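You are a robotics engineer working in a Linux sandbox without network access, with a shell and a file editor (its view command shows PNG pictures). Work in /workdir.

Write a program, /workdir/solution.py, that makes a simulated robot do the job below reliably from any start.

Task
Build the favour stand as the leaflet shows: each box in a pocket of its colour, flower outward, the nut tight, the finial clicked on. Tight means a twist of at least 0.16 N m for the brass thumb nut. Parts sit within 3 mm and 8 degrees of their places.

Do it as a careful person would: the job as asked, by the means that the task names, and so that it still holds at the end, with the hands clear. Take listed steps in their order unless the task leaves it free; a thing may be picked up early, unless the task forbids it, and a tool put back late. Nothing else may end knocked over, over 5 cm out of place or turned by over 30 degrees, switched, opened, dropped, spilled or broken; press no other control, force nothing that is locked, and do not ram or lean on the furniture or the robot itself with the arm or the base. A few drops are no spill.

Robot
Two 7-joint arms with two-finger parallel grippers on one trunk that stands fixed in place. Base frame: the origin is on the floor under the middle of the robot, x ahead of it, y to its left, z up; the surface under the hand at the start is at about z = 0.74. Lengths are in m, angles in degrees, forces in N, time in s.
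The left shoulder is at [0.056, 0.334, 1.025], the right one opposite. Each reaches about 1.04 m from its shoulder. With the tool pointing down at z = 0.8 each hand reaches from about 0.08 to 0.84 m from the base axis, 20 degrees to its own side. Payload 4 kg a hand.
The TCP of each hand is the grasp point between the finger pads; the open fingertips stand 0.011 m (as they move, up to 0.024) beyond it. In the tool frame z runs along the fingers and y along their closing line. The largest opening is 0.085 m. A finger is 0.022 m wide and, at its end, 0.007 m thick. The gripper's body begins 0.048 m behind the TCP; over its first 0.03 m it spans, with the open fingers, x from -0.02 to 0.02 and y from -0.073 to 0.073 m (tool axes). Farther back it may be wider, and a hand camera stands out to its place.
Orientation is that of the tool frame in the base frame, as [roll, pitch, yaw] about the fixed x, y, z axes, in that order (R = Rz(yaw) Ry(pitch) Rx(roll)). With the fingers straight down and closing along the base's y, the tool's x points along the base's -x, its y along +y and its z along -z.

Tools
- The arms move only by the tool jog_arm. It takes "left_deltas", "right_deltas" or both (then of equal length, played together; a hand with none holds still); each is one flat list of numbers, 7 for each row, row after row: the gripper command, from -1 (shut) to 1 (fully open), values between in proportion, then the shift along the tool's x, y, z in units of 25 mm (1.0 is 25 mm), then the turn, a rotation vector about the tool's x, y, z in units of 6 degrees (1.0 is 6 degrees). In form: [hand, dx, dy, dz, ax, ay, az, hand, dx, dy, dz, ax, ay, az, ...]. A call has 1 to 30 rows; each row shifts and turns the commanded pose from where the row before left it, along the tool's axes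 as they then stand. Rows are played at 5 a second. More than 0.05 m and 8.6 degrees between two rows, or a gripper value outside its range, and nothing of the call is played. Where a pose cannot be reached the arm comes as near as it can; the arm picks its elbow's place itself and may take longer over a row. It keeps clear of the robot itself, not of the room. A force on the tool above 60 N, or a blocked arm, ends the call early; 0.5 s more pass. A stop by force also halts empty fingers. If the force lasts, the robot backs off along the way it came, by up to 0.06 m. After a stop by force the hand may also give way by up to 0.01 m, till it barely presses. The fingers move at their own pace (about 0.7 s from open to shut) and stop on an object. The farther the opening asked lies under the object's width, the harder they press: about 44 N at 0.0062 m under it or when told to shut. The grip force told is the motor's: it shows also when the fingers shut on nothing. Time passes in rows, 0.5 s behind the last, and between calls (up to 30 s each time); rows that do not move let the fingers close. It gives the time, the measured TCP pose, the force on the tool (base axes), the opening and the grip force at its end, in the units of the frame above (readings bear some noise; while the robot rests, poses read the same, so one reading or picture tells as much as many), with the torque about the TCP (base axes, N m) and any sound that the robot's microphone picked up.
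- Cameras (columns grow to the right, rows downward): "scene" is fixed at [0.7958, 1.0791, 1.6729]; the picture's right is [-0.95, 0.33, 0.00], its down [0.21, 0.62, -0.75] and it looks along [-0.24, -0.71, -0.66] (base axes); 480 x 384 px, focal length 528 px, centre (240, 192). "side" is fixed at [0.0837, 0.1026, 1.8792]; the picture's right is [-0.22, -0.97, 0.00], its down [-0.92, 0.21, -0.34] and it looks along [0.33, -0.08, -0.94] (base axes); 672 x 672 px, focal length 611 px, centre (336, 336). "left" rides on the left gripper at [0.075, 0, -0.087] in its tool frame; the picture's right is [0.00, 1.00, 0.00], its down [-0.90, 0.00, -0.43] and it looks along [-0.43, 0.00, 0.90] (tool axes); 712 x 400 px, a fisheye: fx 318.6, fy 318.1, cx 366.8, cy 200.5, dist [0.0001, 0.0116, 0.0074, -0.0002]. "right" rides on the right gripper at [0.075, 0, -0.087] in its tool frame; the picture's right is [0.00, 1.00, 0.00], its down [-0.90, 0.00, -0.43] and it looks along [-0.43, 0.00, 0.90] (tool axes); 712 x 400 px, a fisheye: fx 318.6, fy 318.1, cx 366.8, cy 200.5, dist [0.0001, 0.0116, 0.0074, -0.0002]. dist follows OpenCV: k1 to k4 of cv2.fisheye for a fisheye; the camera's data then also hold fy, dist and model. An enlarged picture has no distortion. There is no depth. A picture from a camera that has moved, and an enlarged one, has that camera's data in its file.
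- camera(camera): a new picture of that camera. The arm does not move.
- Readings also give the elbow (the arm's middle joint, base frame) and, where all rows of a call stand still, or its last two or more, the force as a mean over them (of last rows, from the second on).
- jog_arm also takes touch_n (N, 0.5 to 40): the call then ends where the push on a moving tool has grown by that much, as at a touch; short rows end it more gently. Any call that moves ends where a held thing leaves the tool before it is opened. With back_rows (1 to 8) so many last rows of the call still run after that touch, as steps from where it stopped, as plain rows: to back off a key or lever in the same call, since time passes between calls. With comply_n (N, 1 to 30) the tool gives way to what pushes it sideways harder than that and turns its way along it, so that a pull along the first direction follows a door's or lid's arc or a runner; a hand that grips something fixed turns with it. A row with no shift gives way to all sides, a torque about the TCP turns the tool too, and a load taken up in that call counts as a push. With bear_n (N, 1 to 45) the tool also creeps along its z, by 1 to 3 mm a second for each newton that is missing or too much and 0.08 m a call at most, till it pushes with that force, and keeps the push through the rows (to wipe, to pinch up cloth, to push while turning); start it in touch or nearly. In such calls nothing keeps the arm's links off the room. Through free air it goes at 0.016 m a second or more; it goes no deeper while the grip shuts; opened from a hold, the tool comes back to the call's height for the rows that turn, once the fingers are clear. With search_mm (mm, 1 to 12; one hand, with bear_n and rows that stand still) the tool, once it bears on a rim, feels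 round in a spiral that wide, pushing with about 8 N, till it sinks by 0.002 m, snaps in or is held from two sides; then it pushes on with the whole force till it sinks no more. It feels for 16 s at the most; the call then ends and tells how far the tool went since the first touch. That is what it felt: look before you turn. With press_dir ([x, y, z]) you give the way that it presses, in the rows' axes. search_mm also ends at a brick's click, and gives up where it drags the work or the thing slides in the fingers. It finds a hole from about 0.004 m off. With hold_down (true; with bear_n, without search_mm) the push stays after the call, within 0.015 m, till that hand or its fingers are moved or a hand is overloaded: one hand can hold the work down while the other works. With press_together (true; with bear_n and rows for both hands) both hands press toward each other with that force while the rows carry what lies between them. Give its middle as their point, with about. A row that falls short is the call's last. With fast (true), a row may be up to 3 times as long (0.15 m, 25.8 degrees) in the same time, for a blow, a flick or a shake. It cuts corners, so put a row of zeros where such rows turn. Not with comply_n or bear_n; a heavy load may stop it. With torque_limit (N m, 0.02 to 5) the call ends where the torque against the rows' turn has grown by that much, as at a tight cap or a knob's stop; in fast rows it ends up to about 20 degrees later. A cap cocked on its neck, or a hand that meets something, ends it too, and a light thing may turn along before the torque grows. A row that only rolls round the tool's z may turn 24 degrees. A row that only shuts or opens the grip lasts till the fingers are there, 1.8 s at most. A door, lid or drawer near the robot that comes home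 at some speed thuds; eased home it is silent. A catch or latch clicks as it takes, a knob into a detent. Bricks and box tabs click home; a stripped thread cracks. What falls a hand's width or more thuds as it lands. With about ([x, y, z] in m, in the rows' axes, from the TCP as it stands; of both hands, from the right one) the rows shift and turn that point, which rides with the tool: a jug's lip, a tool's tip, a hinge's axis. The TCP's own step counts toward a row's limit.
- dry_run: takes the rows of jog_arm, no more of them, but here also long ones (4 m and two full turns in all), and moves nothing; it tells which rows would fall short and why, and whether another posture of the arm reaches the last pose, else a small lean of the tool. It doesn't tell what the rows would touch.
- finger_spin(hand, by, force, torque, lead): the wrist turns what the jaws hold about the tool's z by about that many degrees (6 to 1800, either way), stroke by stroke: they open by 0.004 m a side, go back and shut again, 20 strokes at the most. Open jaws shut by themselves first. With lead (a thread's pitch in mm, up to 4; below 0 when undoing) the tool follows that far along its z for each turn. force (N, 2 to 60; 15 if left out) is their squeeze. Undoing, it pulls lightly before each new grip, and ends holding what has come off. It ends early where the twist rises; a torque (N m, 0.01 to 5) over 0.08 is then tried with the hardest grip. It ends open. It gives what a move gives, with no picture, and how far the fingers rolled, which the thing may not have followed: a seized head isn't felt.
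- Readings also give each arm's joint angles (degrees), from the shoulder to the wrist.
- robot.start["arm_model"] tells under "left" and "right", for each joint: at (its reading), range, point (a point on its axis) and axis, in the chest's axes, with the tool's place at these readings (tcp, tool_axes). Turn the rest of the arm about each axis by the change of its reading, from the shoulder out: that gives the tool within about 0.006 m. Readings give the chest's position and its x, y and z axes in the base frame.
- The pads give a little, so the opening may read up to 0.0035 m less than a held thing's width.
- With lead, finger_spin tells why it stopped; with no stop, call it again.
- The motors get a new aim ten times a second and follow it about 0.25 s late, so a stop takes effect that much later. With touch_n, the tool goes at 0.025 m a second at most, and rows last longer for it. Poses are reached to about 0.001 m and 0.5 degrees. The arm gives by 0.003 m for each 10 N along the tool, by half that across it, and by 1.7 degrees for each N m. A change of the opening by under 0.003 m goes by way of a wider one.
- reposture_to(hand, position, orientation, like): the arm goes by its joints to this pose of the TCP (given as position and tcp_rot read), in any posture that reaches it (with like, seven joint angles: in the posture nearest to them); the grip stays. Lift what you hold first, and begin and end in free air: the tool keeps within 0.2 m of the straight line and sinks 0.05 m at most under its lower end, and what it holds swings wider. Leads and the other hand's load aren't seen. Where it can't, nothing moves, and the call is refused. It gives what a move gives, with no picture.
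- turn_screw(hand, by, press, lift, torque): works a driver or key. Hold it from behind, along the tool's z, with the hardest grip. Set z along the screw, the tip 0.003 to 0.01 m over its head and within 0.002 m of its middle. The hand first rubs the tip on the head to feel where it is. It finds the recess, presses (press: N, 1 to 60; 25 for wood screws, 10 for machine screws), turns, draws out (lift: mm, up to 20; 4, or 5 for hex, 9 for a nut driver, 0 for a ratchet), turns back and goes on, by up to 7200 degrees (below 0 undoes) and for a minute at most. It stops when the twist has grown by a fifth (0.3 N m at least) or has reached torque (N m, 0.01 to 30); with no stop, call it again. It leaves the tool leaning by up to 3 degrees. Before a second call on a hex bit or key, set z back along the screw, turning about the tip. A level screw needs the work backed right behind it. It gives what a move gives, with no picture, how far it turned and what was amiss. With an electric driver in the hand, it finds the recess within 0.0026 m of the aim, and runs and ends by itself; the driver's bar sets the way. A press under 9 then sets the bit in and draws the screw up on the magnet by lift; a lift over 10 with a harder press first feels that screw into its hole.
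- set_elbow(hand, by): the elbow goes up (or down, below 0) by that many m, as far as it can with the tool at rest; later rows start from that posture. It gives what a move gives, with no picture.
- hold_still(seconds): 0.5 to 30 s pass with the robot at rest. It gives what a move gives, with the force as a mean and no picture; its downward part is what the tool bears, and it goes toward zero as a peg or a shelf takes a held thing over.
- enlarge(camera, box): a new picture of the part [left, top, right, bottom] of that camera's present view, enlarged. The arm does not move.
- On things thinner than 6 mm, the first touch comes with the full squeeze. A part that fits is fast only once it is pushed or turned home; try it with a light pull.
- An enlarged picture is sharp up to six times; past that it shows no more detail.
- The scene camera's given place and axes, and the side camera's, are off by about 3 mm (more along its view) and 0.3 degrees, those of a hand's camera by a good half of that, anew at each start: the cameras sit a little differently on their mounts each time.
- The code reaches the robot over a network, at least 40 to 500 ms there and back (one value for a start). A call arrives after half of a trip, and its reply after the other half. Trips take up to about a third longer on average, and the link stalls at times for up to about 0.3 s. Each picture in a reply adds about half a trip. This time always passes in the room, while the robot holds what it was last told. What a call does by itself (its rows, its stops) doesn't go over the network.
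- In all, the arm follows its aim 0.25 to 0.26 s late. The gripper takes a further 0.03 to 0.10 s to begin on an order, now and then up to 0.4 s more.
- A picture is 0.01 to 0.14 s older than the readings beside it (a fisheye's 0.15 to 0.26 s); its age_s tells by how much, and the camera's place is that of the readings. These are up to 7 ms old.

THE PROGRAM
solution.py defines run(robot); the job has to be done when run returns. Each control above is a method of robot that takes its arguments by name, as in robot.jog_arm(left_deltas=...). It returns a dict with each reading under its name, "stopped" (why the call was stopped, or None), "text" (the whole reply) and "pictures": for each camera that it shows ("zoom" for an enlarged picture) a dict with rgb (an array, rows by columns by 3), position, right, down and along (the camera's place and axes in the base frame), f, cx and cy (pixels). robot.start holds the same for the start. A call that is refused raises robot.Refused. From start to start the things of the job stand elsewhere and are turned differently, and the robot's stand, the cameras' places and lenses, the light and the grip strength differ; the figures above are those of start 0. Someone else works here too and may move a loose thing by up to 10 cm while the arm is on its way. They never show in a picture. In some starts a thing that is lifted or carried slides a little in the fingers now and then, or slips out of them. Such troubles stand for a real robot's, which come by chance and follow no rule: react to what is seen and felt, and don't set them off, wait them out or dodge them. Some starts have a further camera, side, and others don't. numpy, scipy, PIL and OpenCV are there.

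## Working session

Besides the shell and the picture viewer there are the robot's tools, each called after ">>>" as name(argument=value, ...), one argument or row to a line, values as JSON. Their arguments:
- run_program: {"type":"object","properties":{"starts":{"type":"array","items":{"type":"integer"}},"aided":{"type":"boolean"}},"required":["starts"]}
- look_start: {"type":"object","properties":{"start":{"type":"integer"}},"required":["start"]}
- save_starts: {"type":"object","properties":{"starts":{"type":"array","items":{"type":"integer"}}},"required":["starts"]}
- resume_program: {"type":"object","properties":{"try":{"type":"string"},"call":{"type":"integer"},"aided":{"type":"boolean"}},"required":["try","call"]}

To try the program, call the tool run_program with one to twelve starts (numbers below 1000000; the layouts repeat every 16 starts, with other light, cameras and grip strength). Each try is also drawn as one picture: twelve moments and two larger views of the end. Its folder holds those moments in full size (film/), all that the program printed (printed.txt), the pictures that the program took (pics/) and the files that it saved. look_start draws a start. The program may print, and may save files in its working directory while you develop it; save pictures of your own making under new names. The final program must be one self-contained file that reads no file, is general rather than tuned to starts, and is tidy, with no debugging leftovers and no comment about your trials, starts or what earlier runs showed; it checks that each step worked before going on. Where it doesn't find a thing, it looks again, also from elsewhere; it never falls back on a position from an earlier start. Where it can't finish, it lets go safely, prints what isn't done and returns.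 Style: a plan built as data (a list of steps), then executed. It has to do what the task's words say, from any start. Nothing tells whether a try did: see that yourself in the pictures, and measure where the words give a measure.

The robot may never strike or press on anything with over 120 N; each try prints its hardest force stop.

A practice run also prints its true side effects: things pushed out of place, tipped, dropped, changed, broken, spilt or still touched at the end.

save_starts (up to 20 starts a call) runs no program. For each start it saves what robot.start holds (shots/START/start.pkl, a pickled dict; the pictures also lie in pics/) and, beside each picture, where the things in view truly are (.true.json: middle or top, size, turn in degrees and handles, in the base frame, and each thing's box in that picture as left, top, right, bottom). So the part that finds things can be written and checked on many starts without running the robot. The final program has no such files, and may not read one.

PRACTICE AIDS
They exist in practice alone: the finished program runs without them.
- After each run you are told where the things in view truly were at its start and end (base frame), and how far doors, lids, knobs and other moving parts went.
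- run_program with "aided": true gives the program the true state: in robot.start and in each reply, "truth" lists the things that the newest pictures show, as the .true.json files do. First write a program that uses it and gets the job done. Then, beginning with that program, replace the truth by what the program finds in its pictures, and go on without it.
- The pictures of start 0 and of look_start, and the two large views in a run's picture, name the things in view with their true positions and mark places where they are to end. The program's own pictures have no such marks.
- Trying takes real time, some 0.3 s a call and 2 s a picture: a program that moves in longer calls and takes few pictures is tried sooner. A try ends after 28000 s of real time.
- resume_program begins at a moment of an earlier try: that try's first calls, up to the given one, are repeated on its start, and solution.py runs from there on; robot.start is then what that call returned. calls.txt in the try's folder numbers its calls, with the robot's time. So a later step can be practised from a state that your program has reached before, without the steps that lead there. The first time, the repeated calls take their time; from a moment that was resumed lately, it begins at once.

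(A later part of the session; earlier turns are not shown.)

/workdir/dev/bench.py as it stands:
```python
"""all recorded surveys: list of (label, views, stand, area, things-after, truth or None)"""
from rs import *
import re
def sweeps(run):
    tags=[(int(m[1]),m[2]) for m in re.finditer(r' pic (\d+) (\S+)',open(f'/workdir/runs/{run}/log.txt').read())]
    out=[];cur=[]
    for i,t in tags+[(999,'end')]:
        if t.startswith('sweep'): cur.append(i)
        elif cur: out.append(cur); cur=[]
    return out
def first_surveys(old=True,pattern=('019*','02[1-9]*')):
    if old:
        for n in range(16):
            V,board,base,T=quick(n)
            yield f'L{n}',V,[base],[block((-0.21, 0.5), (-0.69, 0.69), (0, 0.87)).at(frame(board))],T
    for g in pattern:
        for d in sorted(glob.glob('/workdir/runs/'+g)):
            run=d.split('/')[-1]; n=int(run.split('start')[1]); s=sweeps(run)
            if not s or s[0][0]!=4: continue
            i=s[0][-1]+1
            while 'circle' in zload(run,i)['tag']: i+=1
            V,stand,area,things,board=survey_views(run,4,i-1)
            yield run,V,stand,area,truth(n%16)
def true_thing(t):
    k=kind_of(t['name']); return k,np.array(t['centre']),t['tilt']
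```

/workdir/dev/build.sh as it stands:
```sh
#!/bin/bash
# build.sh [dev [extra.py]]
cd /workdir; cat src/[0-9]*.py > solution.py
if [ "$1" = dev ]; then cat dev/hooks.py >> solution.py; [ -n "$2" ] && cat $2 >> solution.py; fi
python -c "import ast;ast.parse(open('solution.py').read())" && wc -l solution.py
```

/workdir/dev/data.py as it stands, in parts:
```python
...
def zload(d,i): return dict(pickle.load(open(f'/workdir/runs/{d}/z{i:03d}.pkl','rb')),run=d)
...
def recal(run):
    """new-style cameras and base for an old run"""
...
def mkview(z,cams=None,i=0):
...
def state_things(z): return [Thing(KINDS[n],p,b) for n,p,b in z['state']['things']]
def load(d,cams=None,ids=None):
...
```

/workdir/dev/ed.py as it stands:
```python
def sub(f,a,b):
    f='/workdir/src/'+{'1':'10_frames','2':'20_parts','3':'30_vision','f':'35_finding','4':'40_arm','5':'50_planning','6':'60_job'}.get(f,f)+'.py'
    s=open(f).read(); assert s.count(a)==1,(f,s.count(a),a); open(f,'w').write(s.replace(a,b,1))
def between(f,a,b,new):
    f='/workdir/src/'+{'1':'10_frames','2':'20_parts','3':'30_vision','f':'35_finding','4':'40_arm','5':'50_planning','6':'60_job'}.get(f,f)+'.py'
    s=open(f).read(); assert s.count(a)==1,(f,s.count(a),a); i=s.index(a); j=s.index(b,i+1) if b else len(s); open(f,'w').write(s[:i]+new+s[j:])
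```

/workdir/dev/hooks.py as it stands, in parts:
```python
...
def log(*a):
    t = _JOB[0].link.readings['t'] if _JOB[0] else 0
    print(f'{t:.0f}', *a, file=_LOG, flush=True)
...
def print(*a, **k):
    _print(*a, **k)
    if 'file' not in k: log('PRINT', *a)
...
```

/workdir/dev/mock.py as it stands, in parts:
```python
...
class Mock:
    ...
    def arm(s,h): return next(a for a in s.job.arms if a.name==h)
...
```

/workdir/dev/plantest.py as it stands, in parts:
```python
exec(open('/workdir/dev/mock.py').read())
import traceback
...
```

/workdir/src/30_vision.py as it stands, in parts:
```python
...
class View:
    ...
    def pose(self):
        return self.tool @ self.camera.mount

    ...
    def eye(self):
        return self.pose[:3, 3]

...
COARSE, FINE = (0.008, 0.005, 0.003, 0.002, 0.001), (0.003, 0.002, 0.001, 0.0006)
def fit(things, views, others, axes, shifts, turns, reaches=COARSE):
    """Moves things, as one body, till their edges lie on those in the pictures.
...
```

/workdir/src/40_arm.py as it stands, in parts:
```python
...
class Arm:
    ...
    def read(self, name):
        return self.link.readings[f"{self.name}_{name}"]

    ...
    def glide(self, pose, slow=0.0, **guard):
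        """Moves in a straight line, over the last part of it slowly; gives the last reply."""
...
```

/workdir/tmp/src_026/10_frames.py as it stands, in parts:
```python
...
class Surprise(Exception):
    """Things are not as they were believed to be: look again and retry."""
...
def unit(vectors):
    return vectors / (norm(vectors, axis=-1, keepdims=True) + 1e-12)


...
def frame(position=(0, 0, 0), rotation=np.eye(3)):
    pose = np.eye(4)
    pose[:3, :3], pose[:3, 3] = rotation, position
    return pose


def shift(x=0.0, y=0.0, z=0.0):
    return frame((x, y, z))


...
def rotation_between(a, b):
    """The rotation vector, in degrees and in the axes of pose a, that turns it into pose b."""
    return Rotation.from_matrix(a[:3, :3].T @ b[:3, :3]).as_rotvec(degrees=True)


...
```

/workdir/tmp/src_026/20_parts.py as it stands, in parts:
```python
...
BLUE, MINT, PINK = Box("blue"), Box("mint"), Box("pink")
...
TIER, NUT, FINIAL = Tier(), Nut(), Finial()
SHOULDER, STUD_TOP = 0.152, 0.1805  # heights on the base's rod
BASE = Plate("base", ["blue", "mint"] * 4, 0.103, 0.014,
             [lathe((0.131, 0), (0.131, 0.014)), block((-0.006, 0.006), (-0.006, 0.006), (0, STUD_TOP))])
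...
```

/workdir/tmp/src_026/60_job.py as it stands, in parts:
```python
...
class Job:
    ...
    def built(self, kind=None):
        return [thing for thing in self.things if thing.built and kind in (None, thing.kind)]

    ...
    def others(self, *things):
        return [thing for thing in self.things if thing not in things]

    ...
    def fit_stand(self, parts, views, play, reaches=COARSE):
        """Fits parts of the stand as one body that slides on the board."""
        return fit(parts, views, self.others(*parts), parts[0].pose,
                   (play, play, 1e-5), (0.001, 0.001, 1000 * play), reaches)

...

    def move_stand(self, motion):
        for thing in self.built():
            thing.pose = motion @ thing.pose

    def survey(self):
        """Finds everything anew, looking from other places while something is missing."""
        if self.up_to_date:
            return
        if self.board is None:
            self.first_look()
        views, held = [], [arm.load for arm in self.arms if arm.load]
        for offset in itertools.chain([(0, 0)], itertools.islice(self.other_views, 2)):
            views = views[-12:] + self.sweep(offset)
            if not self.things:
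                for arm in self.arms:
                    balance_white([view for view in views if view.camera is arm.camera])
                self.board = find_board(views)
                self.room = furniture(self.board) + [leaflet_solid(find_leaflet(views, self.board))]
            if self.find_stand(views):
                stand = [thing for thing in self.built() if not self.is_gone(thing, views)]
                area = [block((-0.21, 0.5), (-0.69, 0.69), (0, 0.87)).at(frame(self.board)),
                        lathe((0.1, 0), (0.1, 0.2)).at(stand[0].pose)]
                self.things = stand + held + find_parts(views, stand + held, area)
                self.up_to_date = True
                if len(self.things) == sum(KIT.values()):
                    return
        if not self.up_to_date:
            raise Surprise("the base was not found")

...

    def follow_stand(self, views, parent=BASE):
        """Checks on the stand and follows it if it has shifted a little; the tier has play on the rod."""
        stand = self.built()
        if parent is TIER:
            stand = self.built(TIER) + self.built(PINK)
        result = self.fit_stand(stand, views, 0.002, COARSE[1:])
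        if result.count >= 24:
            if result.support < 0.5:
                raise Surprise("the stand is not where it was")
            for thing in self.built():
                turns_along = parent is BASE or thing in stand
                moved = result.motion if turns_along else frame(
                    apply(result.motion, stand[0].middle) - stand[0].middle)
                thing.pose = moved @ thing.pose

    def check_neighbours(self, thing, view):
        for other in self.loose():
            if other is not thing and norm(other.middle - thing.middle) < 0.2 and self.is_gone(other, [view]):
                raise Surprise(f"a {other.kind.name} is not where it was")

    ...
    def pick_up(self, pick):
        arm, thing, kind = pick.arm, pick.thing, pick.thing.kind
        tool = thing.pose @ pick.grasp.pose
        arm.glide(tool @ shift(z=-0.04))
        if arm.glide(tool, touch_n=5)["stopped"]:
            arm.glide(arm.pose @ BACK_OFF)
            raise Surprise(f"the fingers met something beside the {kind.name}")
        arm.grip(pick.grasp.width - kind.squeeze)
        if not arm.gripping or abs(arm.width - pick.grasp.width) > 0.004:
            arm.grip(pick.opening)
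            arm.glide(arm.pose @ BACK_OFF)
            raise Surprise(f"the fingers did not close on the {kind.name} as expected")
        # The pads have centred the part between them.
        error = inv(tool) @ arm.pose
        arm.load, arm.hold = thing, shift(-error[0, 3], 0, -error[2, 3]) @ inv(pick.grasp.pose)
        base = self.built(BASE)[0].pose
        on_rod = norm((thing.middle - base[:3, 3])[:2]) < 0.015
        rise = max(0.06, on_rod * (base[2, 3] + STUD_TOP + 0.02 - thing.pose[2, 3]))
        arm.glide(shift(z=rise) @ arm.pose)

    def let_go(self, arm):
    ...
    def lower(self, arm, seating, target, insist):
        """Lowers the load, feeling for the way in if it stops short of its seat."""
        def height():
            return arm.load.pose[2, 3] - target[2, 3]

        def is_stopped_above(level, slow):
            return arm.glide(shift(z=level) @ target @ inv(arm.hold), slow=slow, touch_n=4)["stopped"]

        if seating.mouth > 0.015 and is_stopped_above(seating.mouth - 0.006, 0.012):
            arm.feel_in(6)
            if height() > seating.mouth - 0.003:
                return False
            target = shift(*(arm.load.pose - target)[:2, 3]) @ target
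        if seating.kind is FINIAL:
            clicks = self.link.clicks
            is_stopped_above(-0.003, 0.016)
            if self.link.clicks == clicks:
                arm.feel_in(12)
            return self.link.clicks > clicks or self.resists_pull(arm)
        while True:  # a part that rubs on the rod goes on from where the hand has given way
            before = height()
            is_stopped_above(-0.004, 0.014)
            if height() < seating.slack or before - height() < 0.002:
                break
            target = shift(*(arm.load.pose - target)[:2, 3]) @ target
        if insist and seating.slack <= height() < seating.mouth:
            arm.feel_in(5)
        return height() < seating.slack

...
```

View /workdir/tmp/m.png

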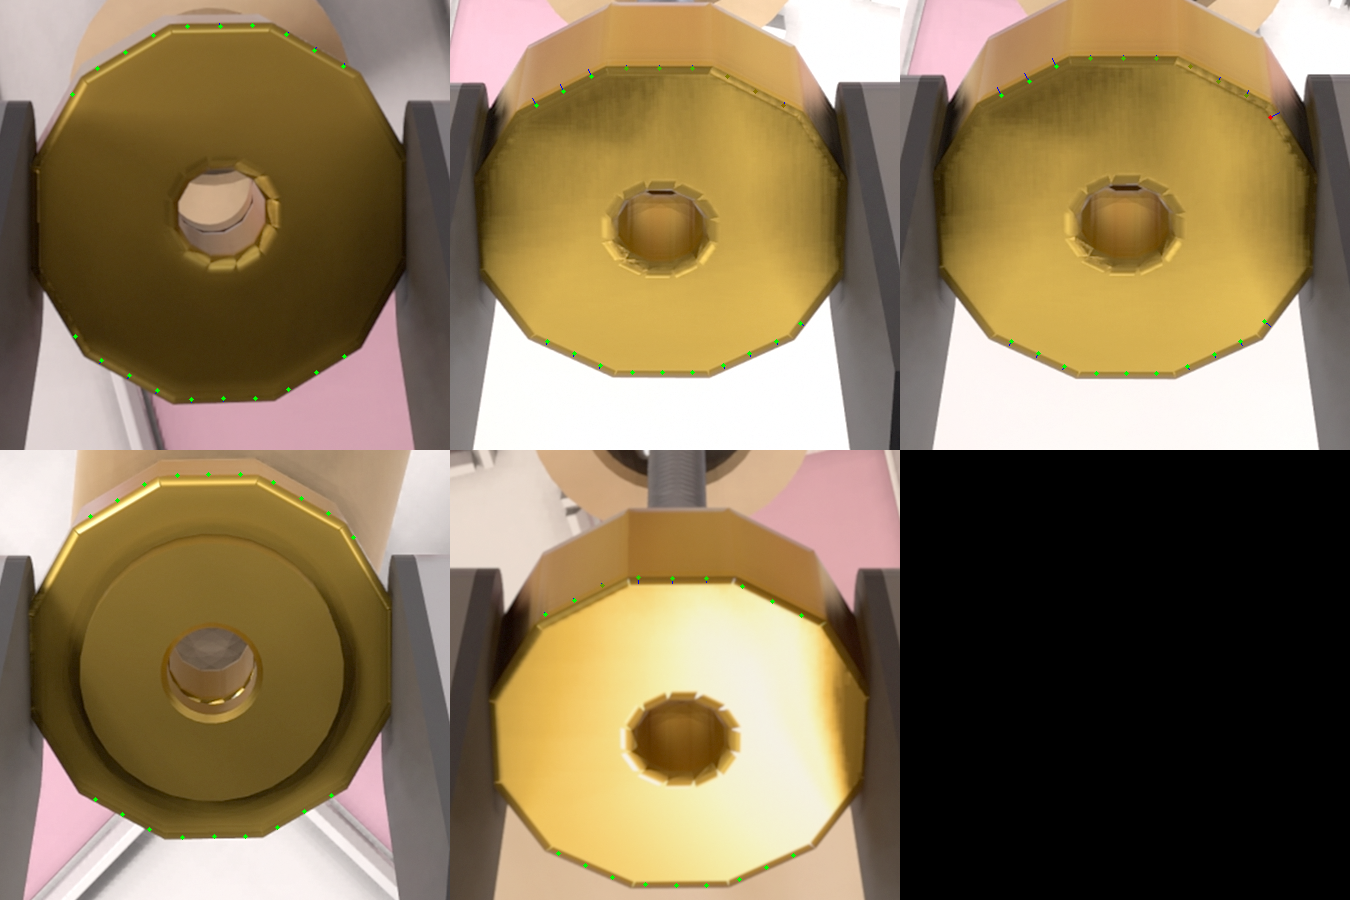

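```bash
cd /workdir; cat > tmp/b2.py <<'EOF'
from bench import *
for d in sorted(glob.glob('/workdir/runs/'+sys.argv[1])):
    run=d.split('/')[-1]; L=open(d+'/log.txt').read(); cams,base=recal(run); out=[]
    for i in map(int,re.findall(r'pic (\d+) (?:put/seat_load|tighten)',L)):
        z=zload(run,i); th=state_things(z); v=mkview(z,i=i); st=[t for t in th if t.built]
        b0=st[0].pose.copy(); p=min((base@y for y in BASE.turns),key=lambda p:norm(rotation_between(p,b0))); m=p@inv(b0)
        k=z['state']['arms'][z['hand']]['load']; ld=th[k].kind if k is not None else NUT
        for t in st: t.pose=m@t.pose
        parts=st
        if ld is PINK or k is None: parts=[t for t in st if t.kind in (TIER,PINK)]
        r=fit(parts,[v],[t for t in th if t not in parts],parts[0].pose,(0.002,0.002,1e-5),(0.001,0.001,2),COARSE[1:])
        dm=inv(p)@r.motion@p
        out.append(f"{i}{ld.name[:4]}{z['hand'][0]} {((r.motion@p-p)[:2,3]*1e3).round(1)} {rotation_between(np.eye(4),dm)[2]:.1f} s{r.support:.2f} n{r.count}")
    print(run,'; '.join(out))
EOF
dev/py tmp/b2.py '026*'
```

```text
026_start46 23bluel [0. 0.] 0.0 s1.00 n82; 40bluel [-0.3 -0. ] -0.0 s1.00 n86; 44bluel [-0.3 -0.1] 0.1 s1.00 n74; 63bluer [-0.1 -0.1] -0.0 s1.00 n61; 67mintr [-0.4 -0.3] -0.1 s1.00 n58; 71mintr [ 0.  -0.4] 0.0 s0.90 n69; 75mintl [-0.1  0.1] -0.1 s1.00 n33; 79mintr [0.8 0.1] 0.5 s0.94 n29; 98longr [0. 0.] -0.0 s0.00 n0; 102upper [0. 0.] -0.0 s0.00 n0; 107shorr [-0.6  1.3] 0.1 s0.92 n62; 112nutr [-1.3  0.8] 0.3 s0.88 n83; 115nutr [-1.2  1.6] 0.1 s0.99 n58; 116nutr [-1.9  0.9] -0.1 s1.00 n20; 118pinkr [-1.6  0.8] 0.0 s1.00 n44; 122pinkr [-1.4  0.6] -0.3 s1.00 n26; 126pinkr [-1.2  0.8] 0.3 s0.98 n41; 130pinkl [-0.9  1.3] 0.0 s0.91 n47; 135finir [-0.2  1.6] 0.6 s0.73 n130
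026_start49 23bluel [-0.4  0. ] 0.0 s1.00 n64; 27bluel [-0.4 -0.1] 0.0 s0.99 n85; 31bluel [-0.3 -0.1] -0.0 s1.00 n11; 35bluer [-0.2 -0.3] -0.0 s0.97 n68; 51bluel [-0.  -0.2] 0.1 s0.99 n82; 55mintl [-0.1 -0.3] -0.0 s0.98 n51; 59mintl [-0.1 -0.5] 0.1 s0.84 n70; 63mintr [0.1 0.2] -0.0 s0.96 n47; 67mintl [-0.4 -0.3] -0.2 s0.84 n74; 72longr [-1.8  0.9] -0.5 s0.94 n50; 76upper [0. 0.] 0.0 s0.00 n0; 81shorr [-2.1  0.4] -0.6 s0.78 n55; 86nutr [-2.   0.3] -0.4 s0.87 n115; 88nutr [-2.   0.1] -0.5 s0.86 n115; 105nutr [-2.2  0.8] 0.1 s0.77 n81
026_start51 23bluel [0.1 0. ] -0.0 s1.00 n81; 27bluel [ 0.6 -0.7] 0.0 s0.96 n78; 31bluer [0.4 0.3] 0.0 s0.97 n77; 35bluel [ 0.8 -0.2] 0.1 s1.00 n58; 52mintl [ 1.5 -0.7] -0.1 s1.00 n60; 56mintr [0.4 0.5] -0.1 s1.00 n59; 60mintl [-0.9  0.7] -0.3 s0.90 n43; 64mintl [0.7 0.2] 0.1 s1.00 n47; 69longr [ 1.  -1.1] 0.6 s0.96 n50; 73upper [0. 0.] 0.0 s0.00 n0; 78shorr [0.3 0.6] 0.8 s0.90 n71; 80shorr [ 0.6 -0.8] 0.7 s0.95 n74; 85nutr [ 0.9 -0.3] 0.5 s0.91 n121; 88nutr [ 0.8 -0.7] 0.6 s1.00 n57; 89nutr [ 0.3 -0.9] 0.4 s1.00 n22; 91pinkr [ 0.8 -0.4] -0.0 s1.00 n32; 95pinkr [ 0.2 -0.7] 0.8 s0.97 n40; 99pinkr [ 0.5 -1. ] 0.5 s1.00 n31; 103pinkl [ 0.8 -2.6] -0.6 s1.00 n30; 108finil [ 1.4 -1.6] 0.3 s0.85 n139
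```

```bash
cd /workdir; cat > tmp/e5.py <<'EOF'
import sys; sys.path.insert(0,'/workdir/dev')
from ed import *
between('6','''    def move_stand(self, motion):''','''    def survey(self):''','''    def move_stand(self, motion, but=()):
        """Moves what has been built, unless that is by no more than the pictures may err."""
        base = self.built(BASE)[0].pose
        if norm((motion @ base - base)[:3, 3]) > 0.0025 or norm(rotation_between(motion @ base, base)) > 1.5:
            for thing in self.others(*but):
                thing.pose = motion @ thing.pose if thing.built else thing.pose

''')
between('6','''    def follow_stand(self''','''    def check_neighbours(''','''    def follow_stand(self, views, parent=BASE):
        """Checks on the stand and follows it if it has shifted a little; the tier has play on the rod."""
        parts = self.built(TIER) + self.built(PINK) if parent is TIER else self.built()
        result = self.fit_stand(parts, views, 0.002, COARSE[1:])
        if result.count < 24:
            return
        if result.support < 0.5:
            raise Surprise("the stand is not where it was")
        if parent is BASE:
            return self.move_stand(result.motion)
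        for thing in parts:
            thing.pose = result.motion @ thing.pose
        self.move_stand(shift(*(parts[0].pose - self.built(BASE)[0].pose)[:2, 3]), but=parts)

''')
sub('6','''        on_rod = norm((thing.middle - base[:3, 3])[:2]) < 0.015
        rise = max(0.06, on_rod * (base[2, 3] + STUD_TOP + 0.02 - thing.pose[2, 3]))
        arm.glide(shift(z=rise) @ arm.pose)
''','''        outward, rise = (thing.middle - base[:3, 3]) * [1, 1, 0], 0.06
        if norm(outward) < 0.015:  # it is on the rod
            rise = max(rise, base[2, 3] + STUD_TOP + 0.02 - thing.pose[2, 3])
        elif norm(outward) < kind.radius + 0.02:  # it could catch on what is on the rod
            arm.glide(frame(0.004 * unit(outward) + [0, 0, 0.002]) @ arm.pose)
        arm.glide(shift(z=rise) @ arm.pose)
''')
sub('6','''            if height() > seating.mouth - 0.003:
                return False
''','''            if height() > seating.mouth - 0.003 or norm((arm.load.pose - target)[:2, 3]) > 0.007:
                return False
''')
EOF
dev/py tmp/e5.py; dev/build.sh dev; time dev/py dev/plantest.py 0 2 6 8 14
```

```text
2098 solution.py
The nut holds a twist of 0.30 N m.
0 sim 710 cpu 26 calls 242 bluL13:2 bluL12:1 bluL1:3 bluL12:6 minR12:3 minL14:2 minL1:2 minL22:5 pilR0:2 tieR0:1 colR0:3 nutR2:10 pinR13:2 pinR2:2 pinL12:1 pinL13:4 finR0:1
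The nut holds a twist of 0.30 N m.
2 sim 734 cpu 28 calls 241 bluL12:1 bluL14:1 bluL12:3 bluL12:2 minL12:3 minL12:4 minL12:10 minL9:9 pilL0:3 tieL2:2 colL0:2 nutR2:15 pinR12:2 pinR2:2 pinR12:3 pinL1:4 finL1:5
The nut holds a twist of 0.30 N m.
6 sim 789 cpu 23 calls 265 bluL13:2 bluL12:1 bluL1:2 bluL33:14>RELAY bluL12:2 minL13:2 minL12:2 minL1:2 minL30:23>RELAY minL12:2 pilR1:12 tieR0:1 colR0:1 nutR2:7 pinR0:1 pinR22:7 pinL4:3 pinR17:4 finR1:4
The nut holds a twist of 0.30 N m.
8 sim 745 cpu 22 calls 247 bluR13:10 bluR26:17 bluL1:2 bluL18:4 minR13:2 minR1:3 minL3:2 minL16:2 pilR0:3 tieR5:1 colR0:1 nutR2:13 pinR13:4 pinR2:3 pinR5:3 pinR20:10 finR0:1
The nut holds a twist of 0.30 N m.
14 sim 771 cpu 29 calls 250 bluL14:2 bluL12:2 bluR1:3 bluL20:9 minR12:3 minR12:5 minL12:11 minR15:7 pilR0:1 tieR5:1 colR0:2 nutR2:10 pinL5:4 pinR2:3 pinR12:3 pinR6:7 finR0:2
real	2m9.498s
user	2m9.130s
sys	0m0.238s
```

>>> run_program(
  starts=[49,50,54,56,62,58],
  aided=true,
)

```text
start 49: the program ran to its end; ended at 1046 s after 410 calls; force stops 0; side effects: none; picture: runs/027_start49/film.png
truly, at the start (base frame, m): favour stand base middle [0.415, -0.06, 0.838], turned -90.0 degrees; upper tier middle [0.56, -0.313, 0.761], turned -91.0 degrees; long pillar middle [0.494, -0.587, 0.777], turned 124.0 degrees; short collar middle [0.217, -0.457, 0.764], turned 98.0 degrees; small blue favour box middle [0.628, 0.208, 0.763], turned -88.0 degrees; small mint favour box middle [0.414, 0.192, 0.771], turned -26.0 degrees; small blue favour box middle [0.224, 0.345, 0.769], turned 32.0 degrees; small mint favour box middle [0.412, 0.251, 0.771], turned 10.0 degrees; small blue favour box middle [0.562, 0.284, 0.77], turned 138.0 degrees; small mint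 favour box middle [0.272, 0.204, 0.771], turned -44.0 degrees; small blue favour box middle [0.359, 0.319, 0.771], turned -159.0 degrees; small mint favour box middle [0.218, 0.087, 0.767], turned 87.0 degrees; small pink favour box middle [0.395, 0.419, 0.763], turned 49.0 degrees; small pink favour box middle [0.224, -0.358, 0.769], turned -7.0 degrees; small pink favour box middle [0.219, -0.122, 0.768], turned 121.0 degrees; small pink favour box middle [0.324, -0.282, 0.771], turned 30.0 degrees
truly, at the end (base frame, m): favour stand base middle [0.415, -0.06, 0.838], turned -90.0 degrees; upper tier middle [0.415, -0.06, 0.85], turned 0.0 degrees; long pillar middle [0.415, -0.06, 0.799], turned -70.0 degrees; short collar middle [0.415, -0.06, 0.883], turned -100.0 degrees; small blue favour box middle [0.518, -0.061, 0.785], turned 90.0 degrees; small mint favour box middle [0.488, 0.013, 0.785], turned 134.0 degrees; small blue favour box middle [0.311, -0.06, 0.785], turned -90.0 degrees; small mint favour box middle [0.343, -0.133, 0.785], turned -45.0 degrees; small blue favour box middle [0.415, 0.043, 0.785], turned 180.0 degrees; small mint favour box middle [0.487, -0.133, 0.785], turned 45.0 degrees; small blue favour box middle [0.416, -0.163, 0.785], turned 0.0 degrees; small mint favour box middle [0.343, 0.014, 0.785], turned -135.0 degrees; small pink favour box middle [0.415, -0.117, 0.866], turned -1.0 degrees; small pink favour box middle [0.472, -0.061, 0.866], turned 90.0 degrees; small pink favour box middle [0.358, -0.06, 0.866], turned -90.0 degrees; small pink favour box middle [0.415, -0.004, 0.866], turned 180.0 degrees
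The nut holds a twist of 0.22 N m.
The favour stand is built.

start 50: the program ran to its end; ended at 1081 s after 474 calls; force stops 0; side effects: none; picture: runs/027_start50/film.png
truly, at the start (base frame, m): favour stand base middle [0.465, 0.04, 0.838], turned -90.0 degrees; upper tier middle [0.621, -0.242, 0.76], turned 158.0 degrees; long pillar middle [0.337, -0.329, 0.785], turned 166.0 degrees; short collar middle [0.434, -0.38, 0.768], turned -155.0 degrees; small blue favour box middle [0.426, 0.354, 0.771], turned 67.0 degrees; small mint favour box middle [0.41, 0.522, 0.763], turned 160.0 degrees; small blue favour box middle [0.596, 0.522, 0.763], turned 76.0 degrees; small mint favour box middle [0.321, 0.385, 0.771], turned -10.0 degrees; small blue favour box middle [0.563, 0.445, 0.771], turned 49.0 degrees; small mint favour box middle [0.335, 0.479, 0.771], turned -43.0 degrees; small blue favour box middle [0.529, 0.298, 0.771], turned 91.0 degrees; small mint favour box middle [0.264, 0.275, 0.768], turned 130.0 degrees; small pink favour box middle [0.275, -0.01, 0.769], turned 154.0 degrees; small pink favour box middle [0.647, -0.079, 0.763], turned -2.0 degrees; small pink favour box middle [0.497, -0.462, 0.763], turned 146.0 degrees; small pink favour box middle [0.351, -0.169, 0.771], turned -68.0 degrees
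truly, at the end (base frame, m): favour stand base middle [0.465, 0.04, 0.838], turned -90.0 degrees; upper tier middle [0.465, 0.04, 0.85], turned 90.0 degrees; long pillar middle [0.465, 0.041, 0.799], turned 172.0 degrees; short collar middle [0.465, 0.04, 0.883], turned -139.0 degrees; small blue favour box middle [0.465, -0.063, 0.785], turned 0.0 degrees; small mint favour box middle [0.538, -0.033, 0.785], turned 45.0 degrees; small blue favour box middle [0.362, 0.04, 0.785], turned -90.0 degrees; small mint favour box middle [0.392, -0.033, 0.785], turned -45.0 degrees; small blue favour box middle [0.568, 0.04, 0.785], turned 90.0 degrees; small mint favour box middle [0.392, 0.113, 0.785], turned -135.0 degrees; small blue favour box middle [0.465, 0.143, 0.785], turned 180.0 degrees; small mint favour box middle [0.538, 0.113, 0.785], turned 135.0 degrees; small pink favour box middle [0.41, 0.041, 0.866], turned -90.0 degrees; small pink favour box middle [0.466, -0.016, 0.866], turned 0.0 degrees; small pink favour box middle [0.465, 0.097, 0.866], turned -179.0 degrees; small pink favour box middle [0.522, 0.04, 0.866], turned 90.0 degrees
Looking again: the blue box is not where it was.
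Looking again: the nut did not go in.
The nut holds a twist of 0.22 N m.
The favour stand is built.

start 54: the program ran to its end; ended at 1074 s after 458 calls; force stops 0; side effects: none; picture: runs/027_start54/film.png
truly, at the start (base frame, m): favour stand base middle [0.615, 0.04, 0.838], turned -90.0 degrees; upper tier middle [0.691, -0.232, 0.761], turned 70.0 degrees; long pillar middle [0.625, -0.447, 0.756], turned -6.0 degrees; short collar middle [0.512, -0.128, 0.768], turned -167.0 degrees; small blue favour box middle [0.83, 0.231, 0.763], turned -172.0 degrees; small mint favour box middle [0.461, 0.269, 0.771], turned -30.0 degrees; small blue favour box middle [0.446, 0.502, 0.767], turned -75.0 degrees; small mint favour box middle [0.54, 0.451, 0.771], turned -93.0 degrees; small blue favour box middle [0.6, 0.46, 0.771], turned 142.0 degrees; small mint favour box middle [0.765, 0.445, 0.769], turned 168.0 degrees; small blue favour box middle [0.676, 0.358, 0.771], turned -162.0 degrees; small mint favour box middle [0.754, 0.328, 0.771], turned 121.0 degrees; small pink favour box middle [0.423, 0.381, 0.769], turned -129.0 degrees; small pink favour box middle [0.415, -0.291, 0.768], turned -163.0 degrees; small pink favour box middle [0.535, -0.265, 0.771], turned -7.0 degrees; small pink favour box middle [0.414, -0.224, 0.767], turned -84.0 degrees
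truly, at the end (base frame, m): favour stand base middle [0.615, 0.04, 0.838], turned -90.0 degrees; upper tier middle [0.615, 0.04, 0.85], turned 89.0 degrees; long pillar middle [0.615, 0.04, 0.799], turned 92.0 degrees; short collar middle [0.614, 0.04, 0.883], turned 180.0 degrees; small blue favour box middle [0.616, 0.144, 0.785], turned 180.0 degrees; small mint favour box middle [0.541, -0.033, 0.785], turned -45.0 degrees; small blue favour box middle [0.513, 0.04, 0.785], turned -90.0 degrees; small mint favour box middle [0.687, 0.112, 0.785], turned 135.0 degrees; small blue favour box middle [0.719, 0.041, 0.785], turned 90.0 degrees; small mint favour box middle [0.542, 0.113, 0.785], turned -135.0 degrees; small blue favour box middle [0.614, -0.064, 0.785], turned 0.0 degrees; small mint favour box middle [0.688, -0.033, 0.785], turned 45.0 degrees; small pink favour box middle [0.671, 0.04, 0.866], turned 89.0 degrees; small pink favour box middle [0.559, 0.042, 0.866], turned -92.0 degrees; small pink favour box middle [0.616, 0.097, 0.866], turned 179.0 degrees; small pink favour box middle [0.614, -0.015, 0.866], turned -1.0 degrees
Looking again: the nut is not down and tight.
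The nut holds a twist of 0.26 N m.
The favour stand is built.

start 56: the program ran to its end; ended at 1091 s after 517 calls; force stops 0; side effects: none; picture: runs/027_start56/film.png
truly, at the start (base frame, m): favour stand base middle [0.657, -0.096, 0.838], turned 85.0 degrees; upper tier middle [0.593, -0.369, 0.761], turned -90.0 degrees; long pillar middle [0.383, -0.609, 0.777], turned 42.0 degrees; short collar middle [0.434, -0.488, 0.768], turned 20.0 degrees; small blue favour box middle [0.651, 0.103, 0.771], turned -144.0 degrees; small mint favour box middle [0.597, 0.212, 0.771], turned -177.0 degrees; small blue favour box middle [0.713, 0.255, 0.77], turned -118.0 degrees; small mint favour box middle [0.39, 0.003, 0.771], turned 145.0 degrees; small blue favour box middle [0.569, 0.32, 0.771], turned -70.0 degrees; small mint favour box middle [0.585, 0.396, 0.763], turned -105.0 degrees; small blue favour box middle [0.492, 0.149, 0.771], turned -39.0 degrees; small mint favour box middle [0.403, 0.2, 0.771], turned -21.0 degrees; small pink favour box middle [0.376, -0.08, 0.769], turned 105.0 degrees; small pink favour box middle [0.801, -0.468, 0.763], turned -110.0 degrees; small pink favour box middle [0.64, -0.541, 0.771], turned -100.0 degrees; small pink favour box middle [0.486, -0.573, 0.767], turned -147.0 degrees
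truly, at the end (base frame, m): favour stand base middle [0.657, -0.096, 0.838], turned 84.0 degrees; upper tier middle [0.657, -0.096, 0.85], turned -6.0 degrees; long pillar middle [0.656, -0.097, 0.799], turned 119.0 degrees; short collar middle [0.657, -0.096, 0.883], turned 103.0 degrees; small blue favour box middle [0.554, -0.087, 0.785], turned -96.0 degrees; small mint favour box middle [0.591, -0.017, 0.785], turned -140.0 degrees; small blue favour box middle [0.668, 0.007, 0.785], turned 175.0 degrees; small mint favour box middle [0.735, -0.031, 0.785], turned 130.0 degrees; small blue favour box middle [0.647, -0.199, 0.785], turned -6.0 degrees; small mint favour box middle [0.577, -0.162, 0.785], turned -51.0 degrees; small blue favour box middle [0.759, -0.106, 0.785], turned 84.0 degrees; small mint favour box middle [0.722, -0.176, 0.785], turned 40.0 degrees; small pink favour box middle [0.652, -0.151, 0.866], turned -6.0 degrees; small pink favour box middle [0.602, -0.09, 0.866], turned -95.0 degrees; small pink favour box middle [0.713, -0.101, 0.866], turned 85.0 degrees; small pink favour box middle [0.663, -0.041, 0.866], turned 175.0 degrees
Looking again: the blue box is not where it was.
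The nut holds a twist of 0.23 N m.
The favour stand is built.

start 62: the program ran to its end; ended at 995 s after 395 calls; force stops 0; side effects: none; picture: runs/027_start62/film.png
truly, at the start (base frame, m): favour stand base middle [0.465, -0.11, 0.838], turned -90.0 degrees; upper tier middle [0.614, -0.42, 0.76], turned 13.0 degrees; long pillar middle [0.376, -0.468, 0.785], turned 117.0 degrees; short collar middle [0.692, -0.19, 0.76], turned -78.0 degrees; small blue favour box middle [0.647, -0.082, 0.763], turned -75.0 degrees; small mint favour box middle [0.433, 0.114, 0.771], turned -162.0 degrees; small blue favour box middle [0.547, 0.343, 0.769], turned 174.0 degrees; small mint favour box middle [0.694, 0.24, 0.763], turned 158.0 degrees; small blue favour box middle [0.328, 0.07, 0.771], turned 5.0 degrees; small mint favour box middle [0.273, 0.322, 0.769], turned -173.0 degrees; small blue favour box middle [0.628, 0.316, 0.767], turned 8.0 degrees; small mint favour box middle [0.573, 0.101, 0.771], turned -95.0 degrees; small pink favour box middle [0.717, 0.001, 0.763], turned -169.0 degrees; small pink favour box middle [0.455, -0.574, 0.767], turned -12.0 degrees; small pink favour box middle [0.26, -0.301, 0.763], turned -89.0 degrees; small pink favour box middle [0.566, -0.575, 0.767], turned 28.0 degrees
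truly, at the end (base frame, m): favour stand base middle [0.465, -0.11, 0.838], turned -90.0 degrees; upper tier middle [0.465, -0.109, 0.85], turned 90.0 degrees; long pillar middle [0.465, -0.109, 0.799], turned -144.0 degrees; short collar middle [0.465, -0.109, 0.883], turned -45.0 degrees; small blue favour box middle [0.569, -0.109, 0.785], turned 90.0 degrees; small mint favour box middle [0.537, -0.182, 0.785], turned 45.0 degrees; small blue favour box middle [0.465, -0.212, 0.785], turned 0.0 degrees; small mint favour box middle [0.392, -0.037, 0.785], turned -135.0 degrees; small blue favour box middle [0.465, -0.007, 0.785], turned 180.0 degrees; small mint favour box middle [0.392, -0.182, 0.785], turned -45.0 degrees; small blue favour box middle [0.362, -0.11, 0.785], turned -89.0 degrees; small mint favour box middle [0.537, -0.037, 0.785], turned 135.0 degrees; small pink favour box middle [0.465, -0.166, 0.866], turned 1.0 degrees; small pink favour box middle [0.409, -0.109, 0.866], turned -91.0 degrees; small pink favour box middle [0.521, -0.109, 0.866], turned 89.0 degrees; small pink favour box middle [0.465, -0.053, 0.866], turned 179.0 degrees
The nut holds a twist of 0.22 N m.
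The favour stand is built.

start 58: the program ran to its end; ended at 977 s after 395 calls; force stops 0; side effects: none; picture: runs/027_start58/film.png
truly, at the start (base frame, m): favour stand base middle [0.465, -0.11, 0.838], turned -90.0 degrees; upper tier middle [0.585, -0.38, 0.761], turned 145.0 degrees; long pillar middle [0.529, -0.598, 0.756], turned -173.0 degrees; short collar middle [0.302, -0.564, 0.764], turned -180.0 degrees; small blue favour box middle [0.516, 0.291, 0.771], turned 81.0 degrees; small mint favour box middle [0.319, 0.278, 0.771], turned -121.0 degrees; small blue favour box middle [0.617, 0.127, 0.768], turned 92.0 degrees; small mint favour box middle [0.276, -0.112, 0.769], turned -27.0 degrees; small blue favour box middle [0.416, 0.347, 0.768], turned -52.0 degrees; small mint favour box middle [0.588, 0.313, 0.771], turned 18.0 degrees; small blue favour box middle [0.448, 0.152, 0.771], turned 41.0 degrees; small mint favour box middle [0.262, 0.16, 0.767], turned -66.0 degrees; small pink favour box middle [0.274, 0.083, 0.769], turned -110.0 degrees; small pink favour box middle [0.359, -0.316, 0.771], turned -71.0 degrees; small pink favour box middle [0.586, -0.613, 0.763], turned -169.0 degrees; small pink favour box middle [0.267, -0.386, 0.768], turned -61.0 degrees
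truly, at the end (base frame, m): favour stand base middle [0.465, -0.11, 0.838], turned -90.0 degrees; upper tier middle [0.465, -0.11, 0.85], turned 180.0 degrees; long pillar middle [0.465, -0.111, 0.799], turned 172.0 degrees; short collar middle [0.465, -0.11, 0.883], turned -88.0 degrees; small blue favour box middle [0.465, -0.214, 0.785], turned 0.0 degrees; small mint favour box middle [0.392, -0.184, 0.785], turned -45.0 degrees; small blue favour box middle [0.465, -0.006, 0.785], turned 180.0 degrees; small mint favour box middle [0.392, -0.038, 0.785], turned -135.0 degrees; small blue favour box middle [0.362, -0.109, 0.785], turned -90.0 degrees; small mint favour box middle [0.538, -0.182, 0.785], turned 45.0 degrees; small blue favour box middle [0.568, -0.111, 0.785], turned 90.0 degrees; small mint favour box middle [0.538, -0.038, 0.785], turned 135.0 degrees; small pink favour box middle [0.465, -0.166, 0.866], turned 0.0 degrees; small pink favour box middle [0.521, -0.11, 0.866], turned 90.0 degrees; small pink favour box middle [0.409, -0.109, 0.866], turned -91.0 degrees; small pink favour box middle [0.465, -0.054, 0.866], turned 180.0 degrees
The nut holds a twist of 0.27 N m.
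The favour stand is built.
```

View /workdir/runs/027_start54/film.png

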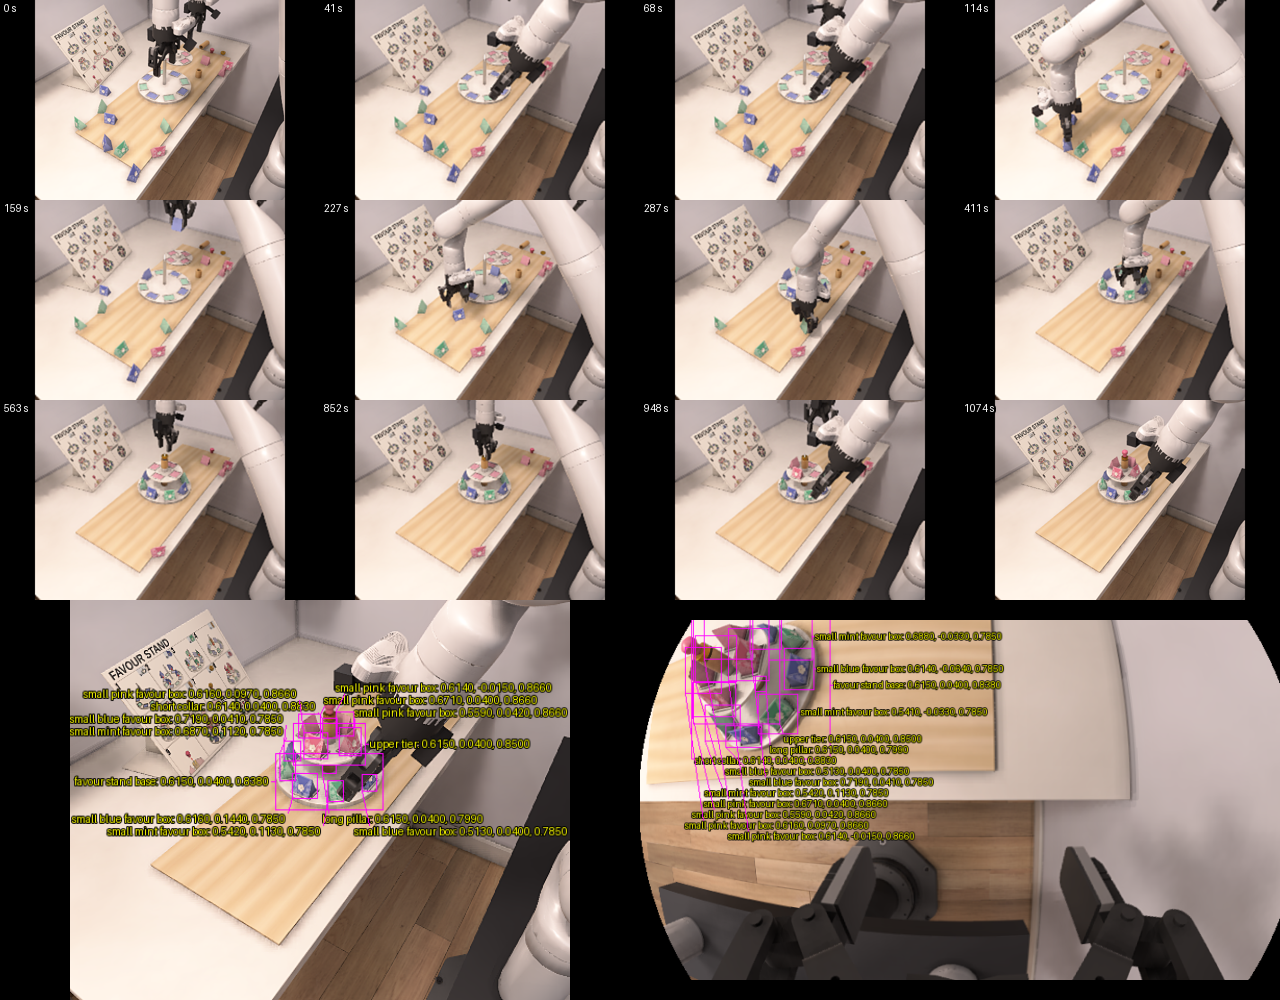

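```bash
cd /workdir; for r in 49 50 54 56 62 58; do echo == $r; grep -E "LOWER" runs/027_start$r/log.txt | sed -E 's/LOWER cpu [0-9.]+ //; s/err //' | tr '\n' ';'; echo; echo searches $(grep -c search_mm runs/027_start$r/log.txt); done; dev/ctx 027_start50 "nut did not" 38 0 | cut -c1-330
```

```text
== 49
148 True [0.03, -0.08, 0.0];189 True [0.41, 0.32, -0.13];219 True [0.38, 0.05, -0.17];269 True [-0.12, -0.15, -0.41];302 True [-0.06, 0.24, 0.18];336 True [0.09, 0.2, 0.17];379 True [-0.67, -0.23, -0.63];417 True [0.5, 0.51, 0.16];463 True [-0.46, 0.36, -1.67];493 True [-0.57, -0.18, -0.73];536 True [0.02, 0.34, -1.34];565 True [-0.08, 0.38, 2.86];818 True [-0.71, -0.24, -1.64];852 True [0.08, 0.15, -1.16];886 True [-0.15, -0.08, -1.6];962 True [0.87, -0.59, -1.63];992 True [-0.78, -0.72, -0.11];
searches 1
== 50
135 True [-0.36, -0.01, -0.47];159 True [-0.42, 0.08, 0.08];260 True [-0.04, 0.43, -0.31];289 True [-0.26, -0.16, -0.02];322 True [0.13, 0.11, 0.23];352 True [-0.16, 0.53, 0.72];381 True [-0.24, 0.46, 0.23];408 True [0.22, 0.19, -0.52];443 True [0.06, 0.14, -1.43];472 True [0.6, -0.23, -0.35];500 True [0.55, -0.15, -1.32];539 False [-1.15, -1.84, 14.49];556 False [-0.15, -0.89, 13.35];576 False [-0.89, -0.7, 11.86];676 True [0.31, -0.49, 3.15];911 True [-0.07, -0.06, -0.37];943 True [0.59, -0.08, -0.82];980 True [0.24, 1.3, 0.38];1005 True [0.44, -0.08, -0.14];1032 True [0.17, -0.17, -0.11];
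searches 5
== 54
132 True [-0.35, 0.85, -0.14];167 True [-0.48, -0.47, 0.62];195 True [-0.16, -0.09, 0.17];243 True [0.82, 0.1, 0.34];270 True [-0.27, 0.27, 0.28];300 True [-0.44, 0.46, 0.65];329 True [0.23, -0.44, -0.21];408 True [0.07, -0.53, 1.19];452 True [-0.49, 0.55, -2.39];482 True [0.17, 0.18, -0.79];511 True [-0.01, 0.53, -2.01];548 True [-0.63, -0.27, 2.8];898 True [0.3, 0.81, -1.02];942 True [-0.41, 0.38, -0.32];973 True [0.35, 0.97, -0.31];1003 True [0.57, -0.35, -0.42];1027 True [0.16, 0.02, -0.04];
searches 0
== 56
159 True [0.37, 0.62, 0.46];197 True [0.3, -0.1, -0.17];229 True [-0.19, -1.01, -0.1];329 True [0.99, 0.23, -0.19];359 True [-0.38, 0.59, 0.92];389 True [-0.09, -0.18, 0.51];424 True [-0.02, -0.79, 0.82];451 True [-0.0, 0.01, 0.5];498 True [-0.17, -0.34, -1.3];528 True [0.9, 0.36, 0.38];557 True [0.45, -0.12, -0.9];584 False [-1.02, 0.26, 11.7];600 True [0.01, 0.04, 0.26];932 True [0.4, 0.63, -1.07];962 True [0.31, -0.19, -0.41];990 True [0.02, -0.17, -0.42];1015 True [0.44, -0.36, -1.15];1043 True [0.73, 0.14, 1.11];
searches 4
== 62
148 True [-0.19, 0.55, 0.5];179 True [-0.23, 0.23, 0.14];214 True [0.58, 0.16, 0.57];248 True [-0.29, -0.08, 0.51];286 True [-0.49, -0.45, 0.74];321 True [-0.18, 0.2, 0.87];362 True [-0.2, 0.52, 1.2];405 True [-0.2, 0.06, 0.63];436 True [0.37, -0.1, -1.17];467 True [0.22, 0.23, -0.0];498 True [0.68, -0.1, -1.1];529 True [-0.34, -0.31, 2.84];803 True [-0.25, -0.27, -0.27];832 True [-0.19, 0.21, -0.55];870 True [1.1, -0.03, 0.1];910 True [-0.25, -0.54, 0.22];941 True [0.19, -0.43, 1.13];
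searches 1
== 58
143 True [-0.47, -0.51, 0.08];173 True [0.47, 0.71, -0.24];203 True [0.23, -0.27, 0.07];233 True [0.18, 0.72, -0.08];269 True [-0.39, 0.22, 0.42];304 True [-0.08, -0.49, 0.22];334 True [-0.04, -0.58, 0.34];370 True [0.18, -0.11, 0.45];408 True [-0.2, 0.11, -1.71];438 True [-0.41, 0.35, -0.22];478 True [0.18, 0.24, -1.29];507 True [-0.05, -0.33, 3.18];760 True [-0.25, -0.21, -0.79];796 True [-0.22, -0.65, -1.01];834 True [0.25, 0.35, -1.62];890 True [0.62, 0.33, -1.05];922 True [0.23, 0.53, 0.25];
searches 0
518 . 263 jog_ l 4 [0.2454,-0.3289,0.8107] F [0.4,0.6,-0.2] w 0.0464 0.0 
521 . 264 jog_ l 4 {'touch_n': 5} [0.2519,-0.3286,0.7716] F [-0.3,0.3,0.1] w 0.0464 0.0 
522 . 265 jog_ l 1 [0.2518,-0.3287,0.7717] F [0.2,-0.9,-0.1] w 0.0291 20.8 
523 . 266 jog_ l 4 [0.2519,-0.3283,0.8316] F [-0.3,0.3,-1.1] w 0.0291 21.7 
523 PICK_UP 
523 LOOKOUT [0.0,0.0,0.0]
527 . 267 repo l [0.2311,-0.2587,0.8847] [0.4,0.0,0.1] 0 F [-0.4,0.3,-0.1] w 0.0291 21.4 
530 . 268 repo l [0.4562,0.0316,0.9742] [0.0,0.2,-0.1] 1 F [0.2,-0.1,-0.2] w 0.0291 21.6 
530 fit base 12 [83] d [0.44,0.93,0.0] [0.0,0.0,0.0] sup 0.97 91
530 hand nut 84 [0.8,0.5,1.7] [-0.2,0.0,-0.1] sup 0.93
531 . 271 jog_ l 2 [0.4546,0.0303,0.975] F [-0.5,0.3,0.2] w 0.0291 21.6 
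533 . 272 jog_ l 8 {'touch_n': 4} [0.4546,0.0304,0.958] F [-0.2,-0.1,-0.2] w 0.0291 21.2 STOP5 touch
538 . 273 jog_ l 4 {'bear_n': 6,'search_mm': 3} [0.4533,0.0289,0.9506] F [-0.7,-0.3,0.5] w 0.0291 20.9 STOP4 it sank and bears again,or is held from t
539 . 274 jog_ l 9 {'touch_n': 4} [0.4535,0.0288,0.9503] F [1.0,-0.6,-0.9] w 0.0287 21.5 STOP2 touch
539 LOWER False err [-1.15,-1.84,14.49]
540 . 275 jog_ l 3 [0.4534,0.0291,0.9754] F [-0.4,0.2,-0.5] w 0.0287 21.6 
541 . 276 jog_ l 2 [0.4557,0.0321,0.9742] F [1.3,0.0,-0.2] w 0.0287 20.6 
541 fit base 12 [85] d [0.84,0.83,0.0] [0.0,0.0,0.1] sup 0.99 87
541 hand nut 86 [0.3,-0.3,-0.6] [-0.1,0.0,0.2] sup 0.93
542 . 279 jog_ l 2 [0.4552,0.0312,0.975] F [0.8,0.2,-0.4] w 0.0287 21.3 
544 . 280 jog_ l 8 {'touch_n': 4} [0.4544,0.03,0.957] F [-0.2,-0.2,0.1] w 0.0287 20.6 STOP6 touch
549 . 281 jog_ l 4 {'bear_n': 6,'search_mm': 3} [0.4544,0.0294,0.9492] F [1.0,1.7,0.7] w 0.0287 20.9 STOP4 it sank and bears again,or is held from two
550 . 282 jog_ l 9 {'touch_n': 4} [0.4544,0.0294,0.9493] F [0.4,-0.5,0.3] w 0.0287 20.8 STOP2 touch
556 . 283 jog_ l 4 {'bear_n': 5,'search_mm': 3} [0.4549,0.0293,0.9484] F [0.2,0.8,1.0] w 0.0287 21.1 STOP4 it sank and bears again,or is held from two
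556 LOWER False err [-0.15,-0.89,13.35]
557 . 284 jog_ l 3 [0.4547,0.0291,0.9747] F [-1.0,-0.4,-0.8] w 0.0287 20.5 
558 . 285 jog_ l 2 [0.4552,0.031,0.9742] F [0.6,0.7,0.1] w 0.0287 20.7 
558 fit base 12 [87] d [1.2,0.83,0.0] [-0.0,0.0,0.1] sup 0.9 79
558 hand nut 88 [-1.1,-0.2,-1.4] [-0.1,-0.0,-0.1] sup 0.79
560 . 288 jog_ l 2 [0.4562,0.0312,0.974] F [0.1,-0.7,-0.4] w 0.0287 21.1 
562 . 289 jog_ l 8 {'touch_n': 4} [0.4552,0.0309,0.9564] F [-0.3,0.4,0.3] w 0.0287 21.2 STOP5 touch
566 . 290 jog_ l 4 {'bear_n': 6,'search_mm': 3} [0.4546,0.0298,0.9484] F [0.4,0.4,0.9] w 0.0287 21.7 STOP4 it sank and bears again,or is held from two
568 . 291 jog_ l 9 {'touch_n': 4} [0.4546,0.0298,0.9483] F [0.7,0.0,-0.3] w 0.0287 21.1 STOP2 touch
576 . 292 jog_ l 4 {'bear_n': 5,'search_mm': 3} [0.455,0.0313,0.9464] F [2.0,-0.8,0.5] w 0.0287 20.5 STOP4 it sank and bears again,or is held from two
576 LOWER False err [-0.89,-0.7,11.86]
577 . 293 jog_ l 3 [0.4549,0.0309,0.9747] F [-0.5,-1.1,-1.2] w 0.0287 20.7 
578 . 294 jog_ l 2 [0.4566,0.0309,0.9743] F [0.5,0.5,-1.0] w 0.0287 21.5 
578 SEAT_LOAD False
578 PRINT Looking again: the nut did not go in.
```

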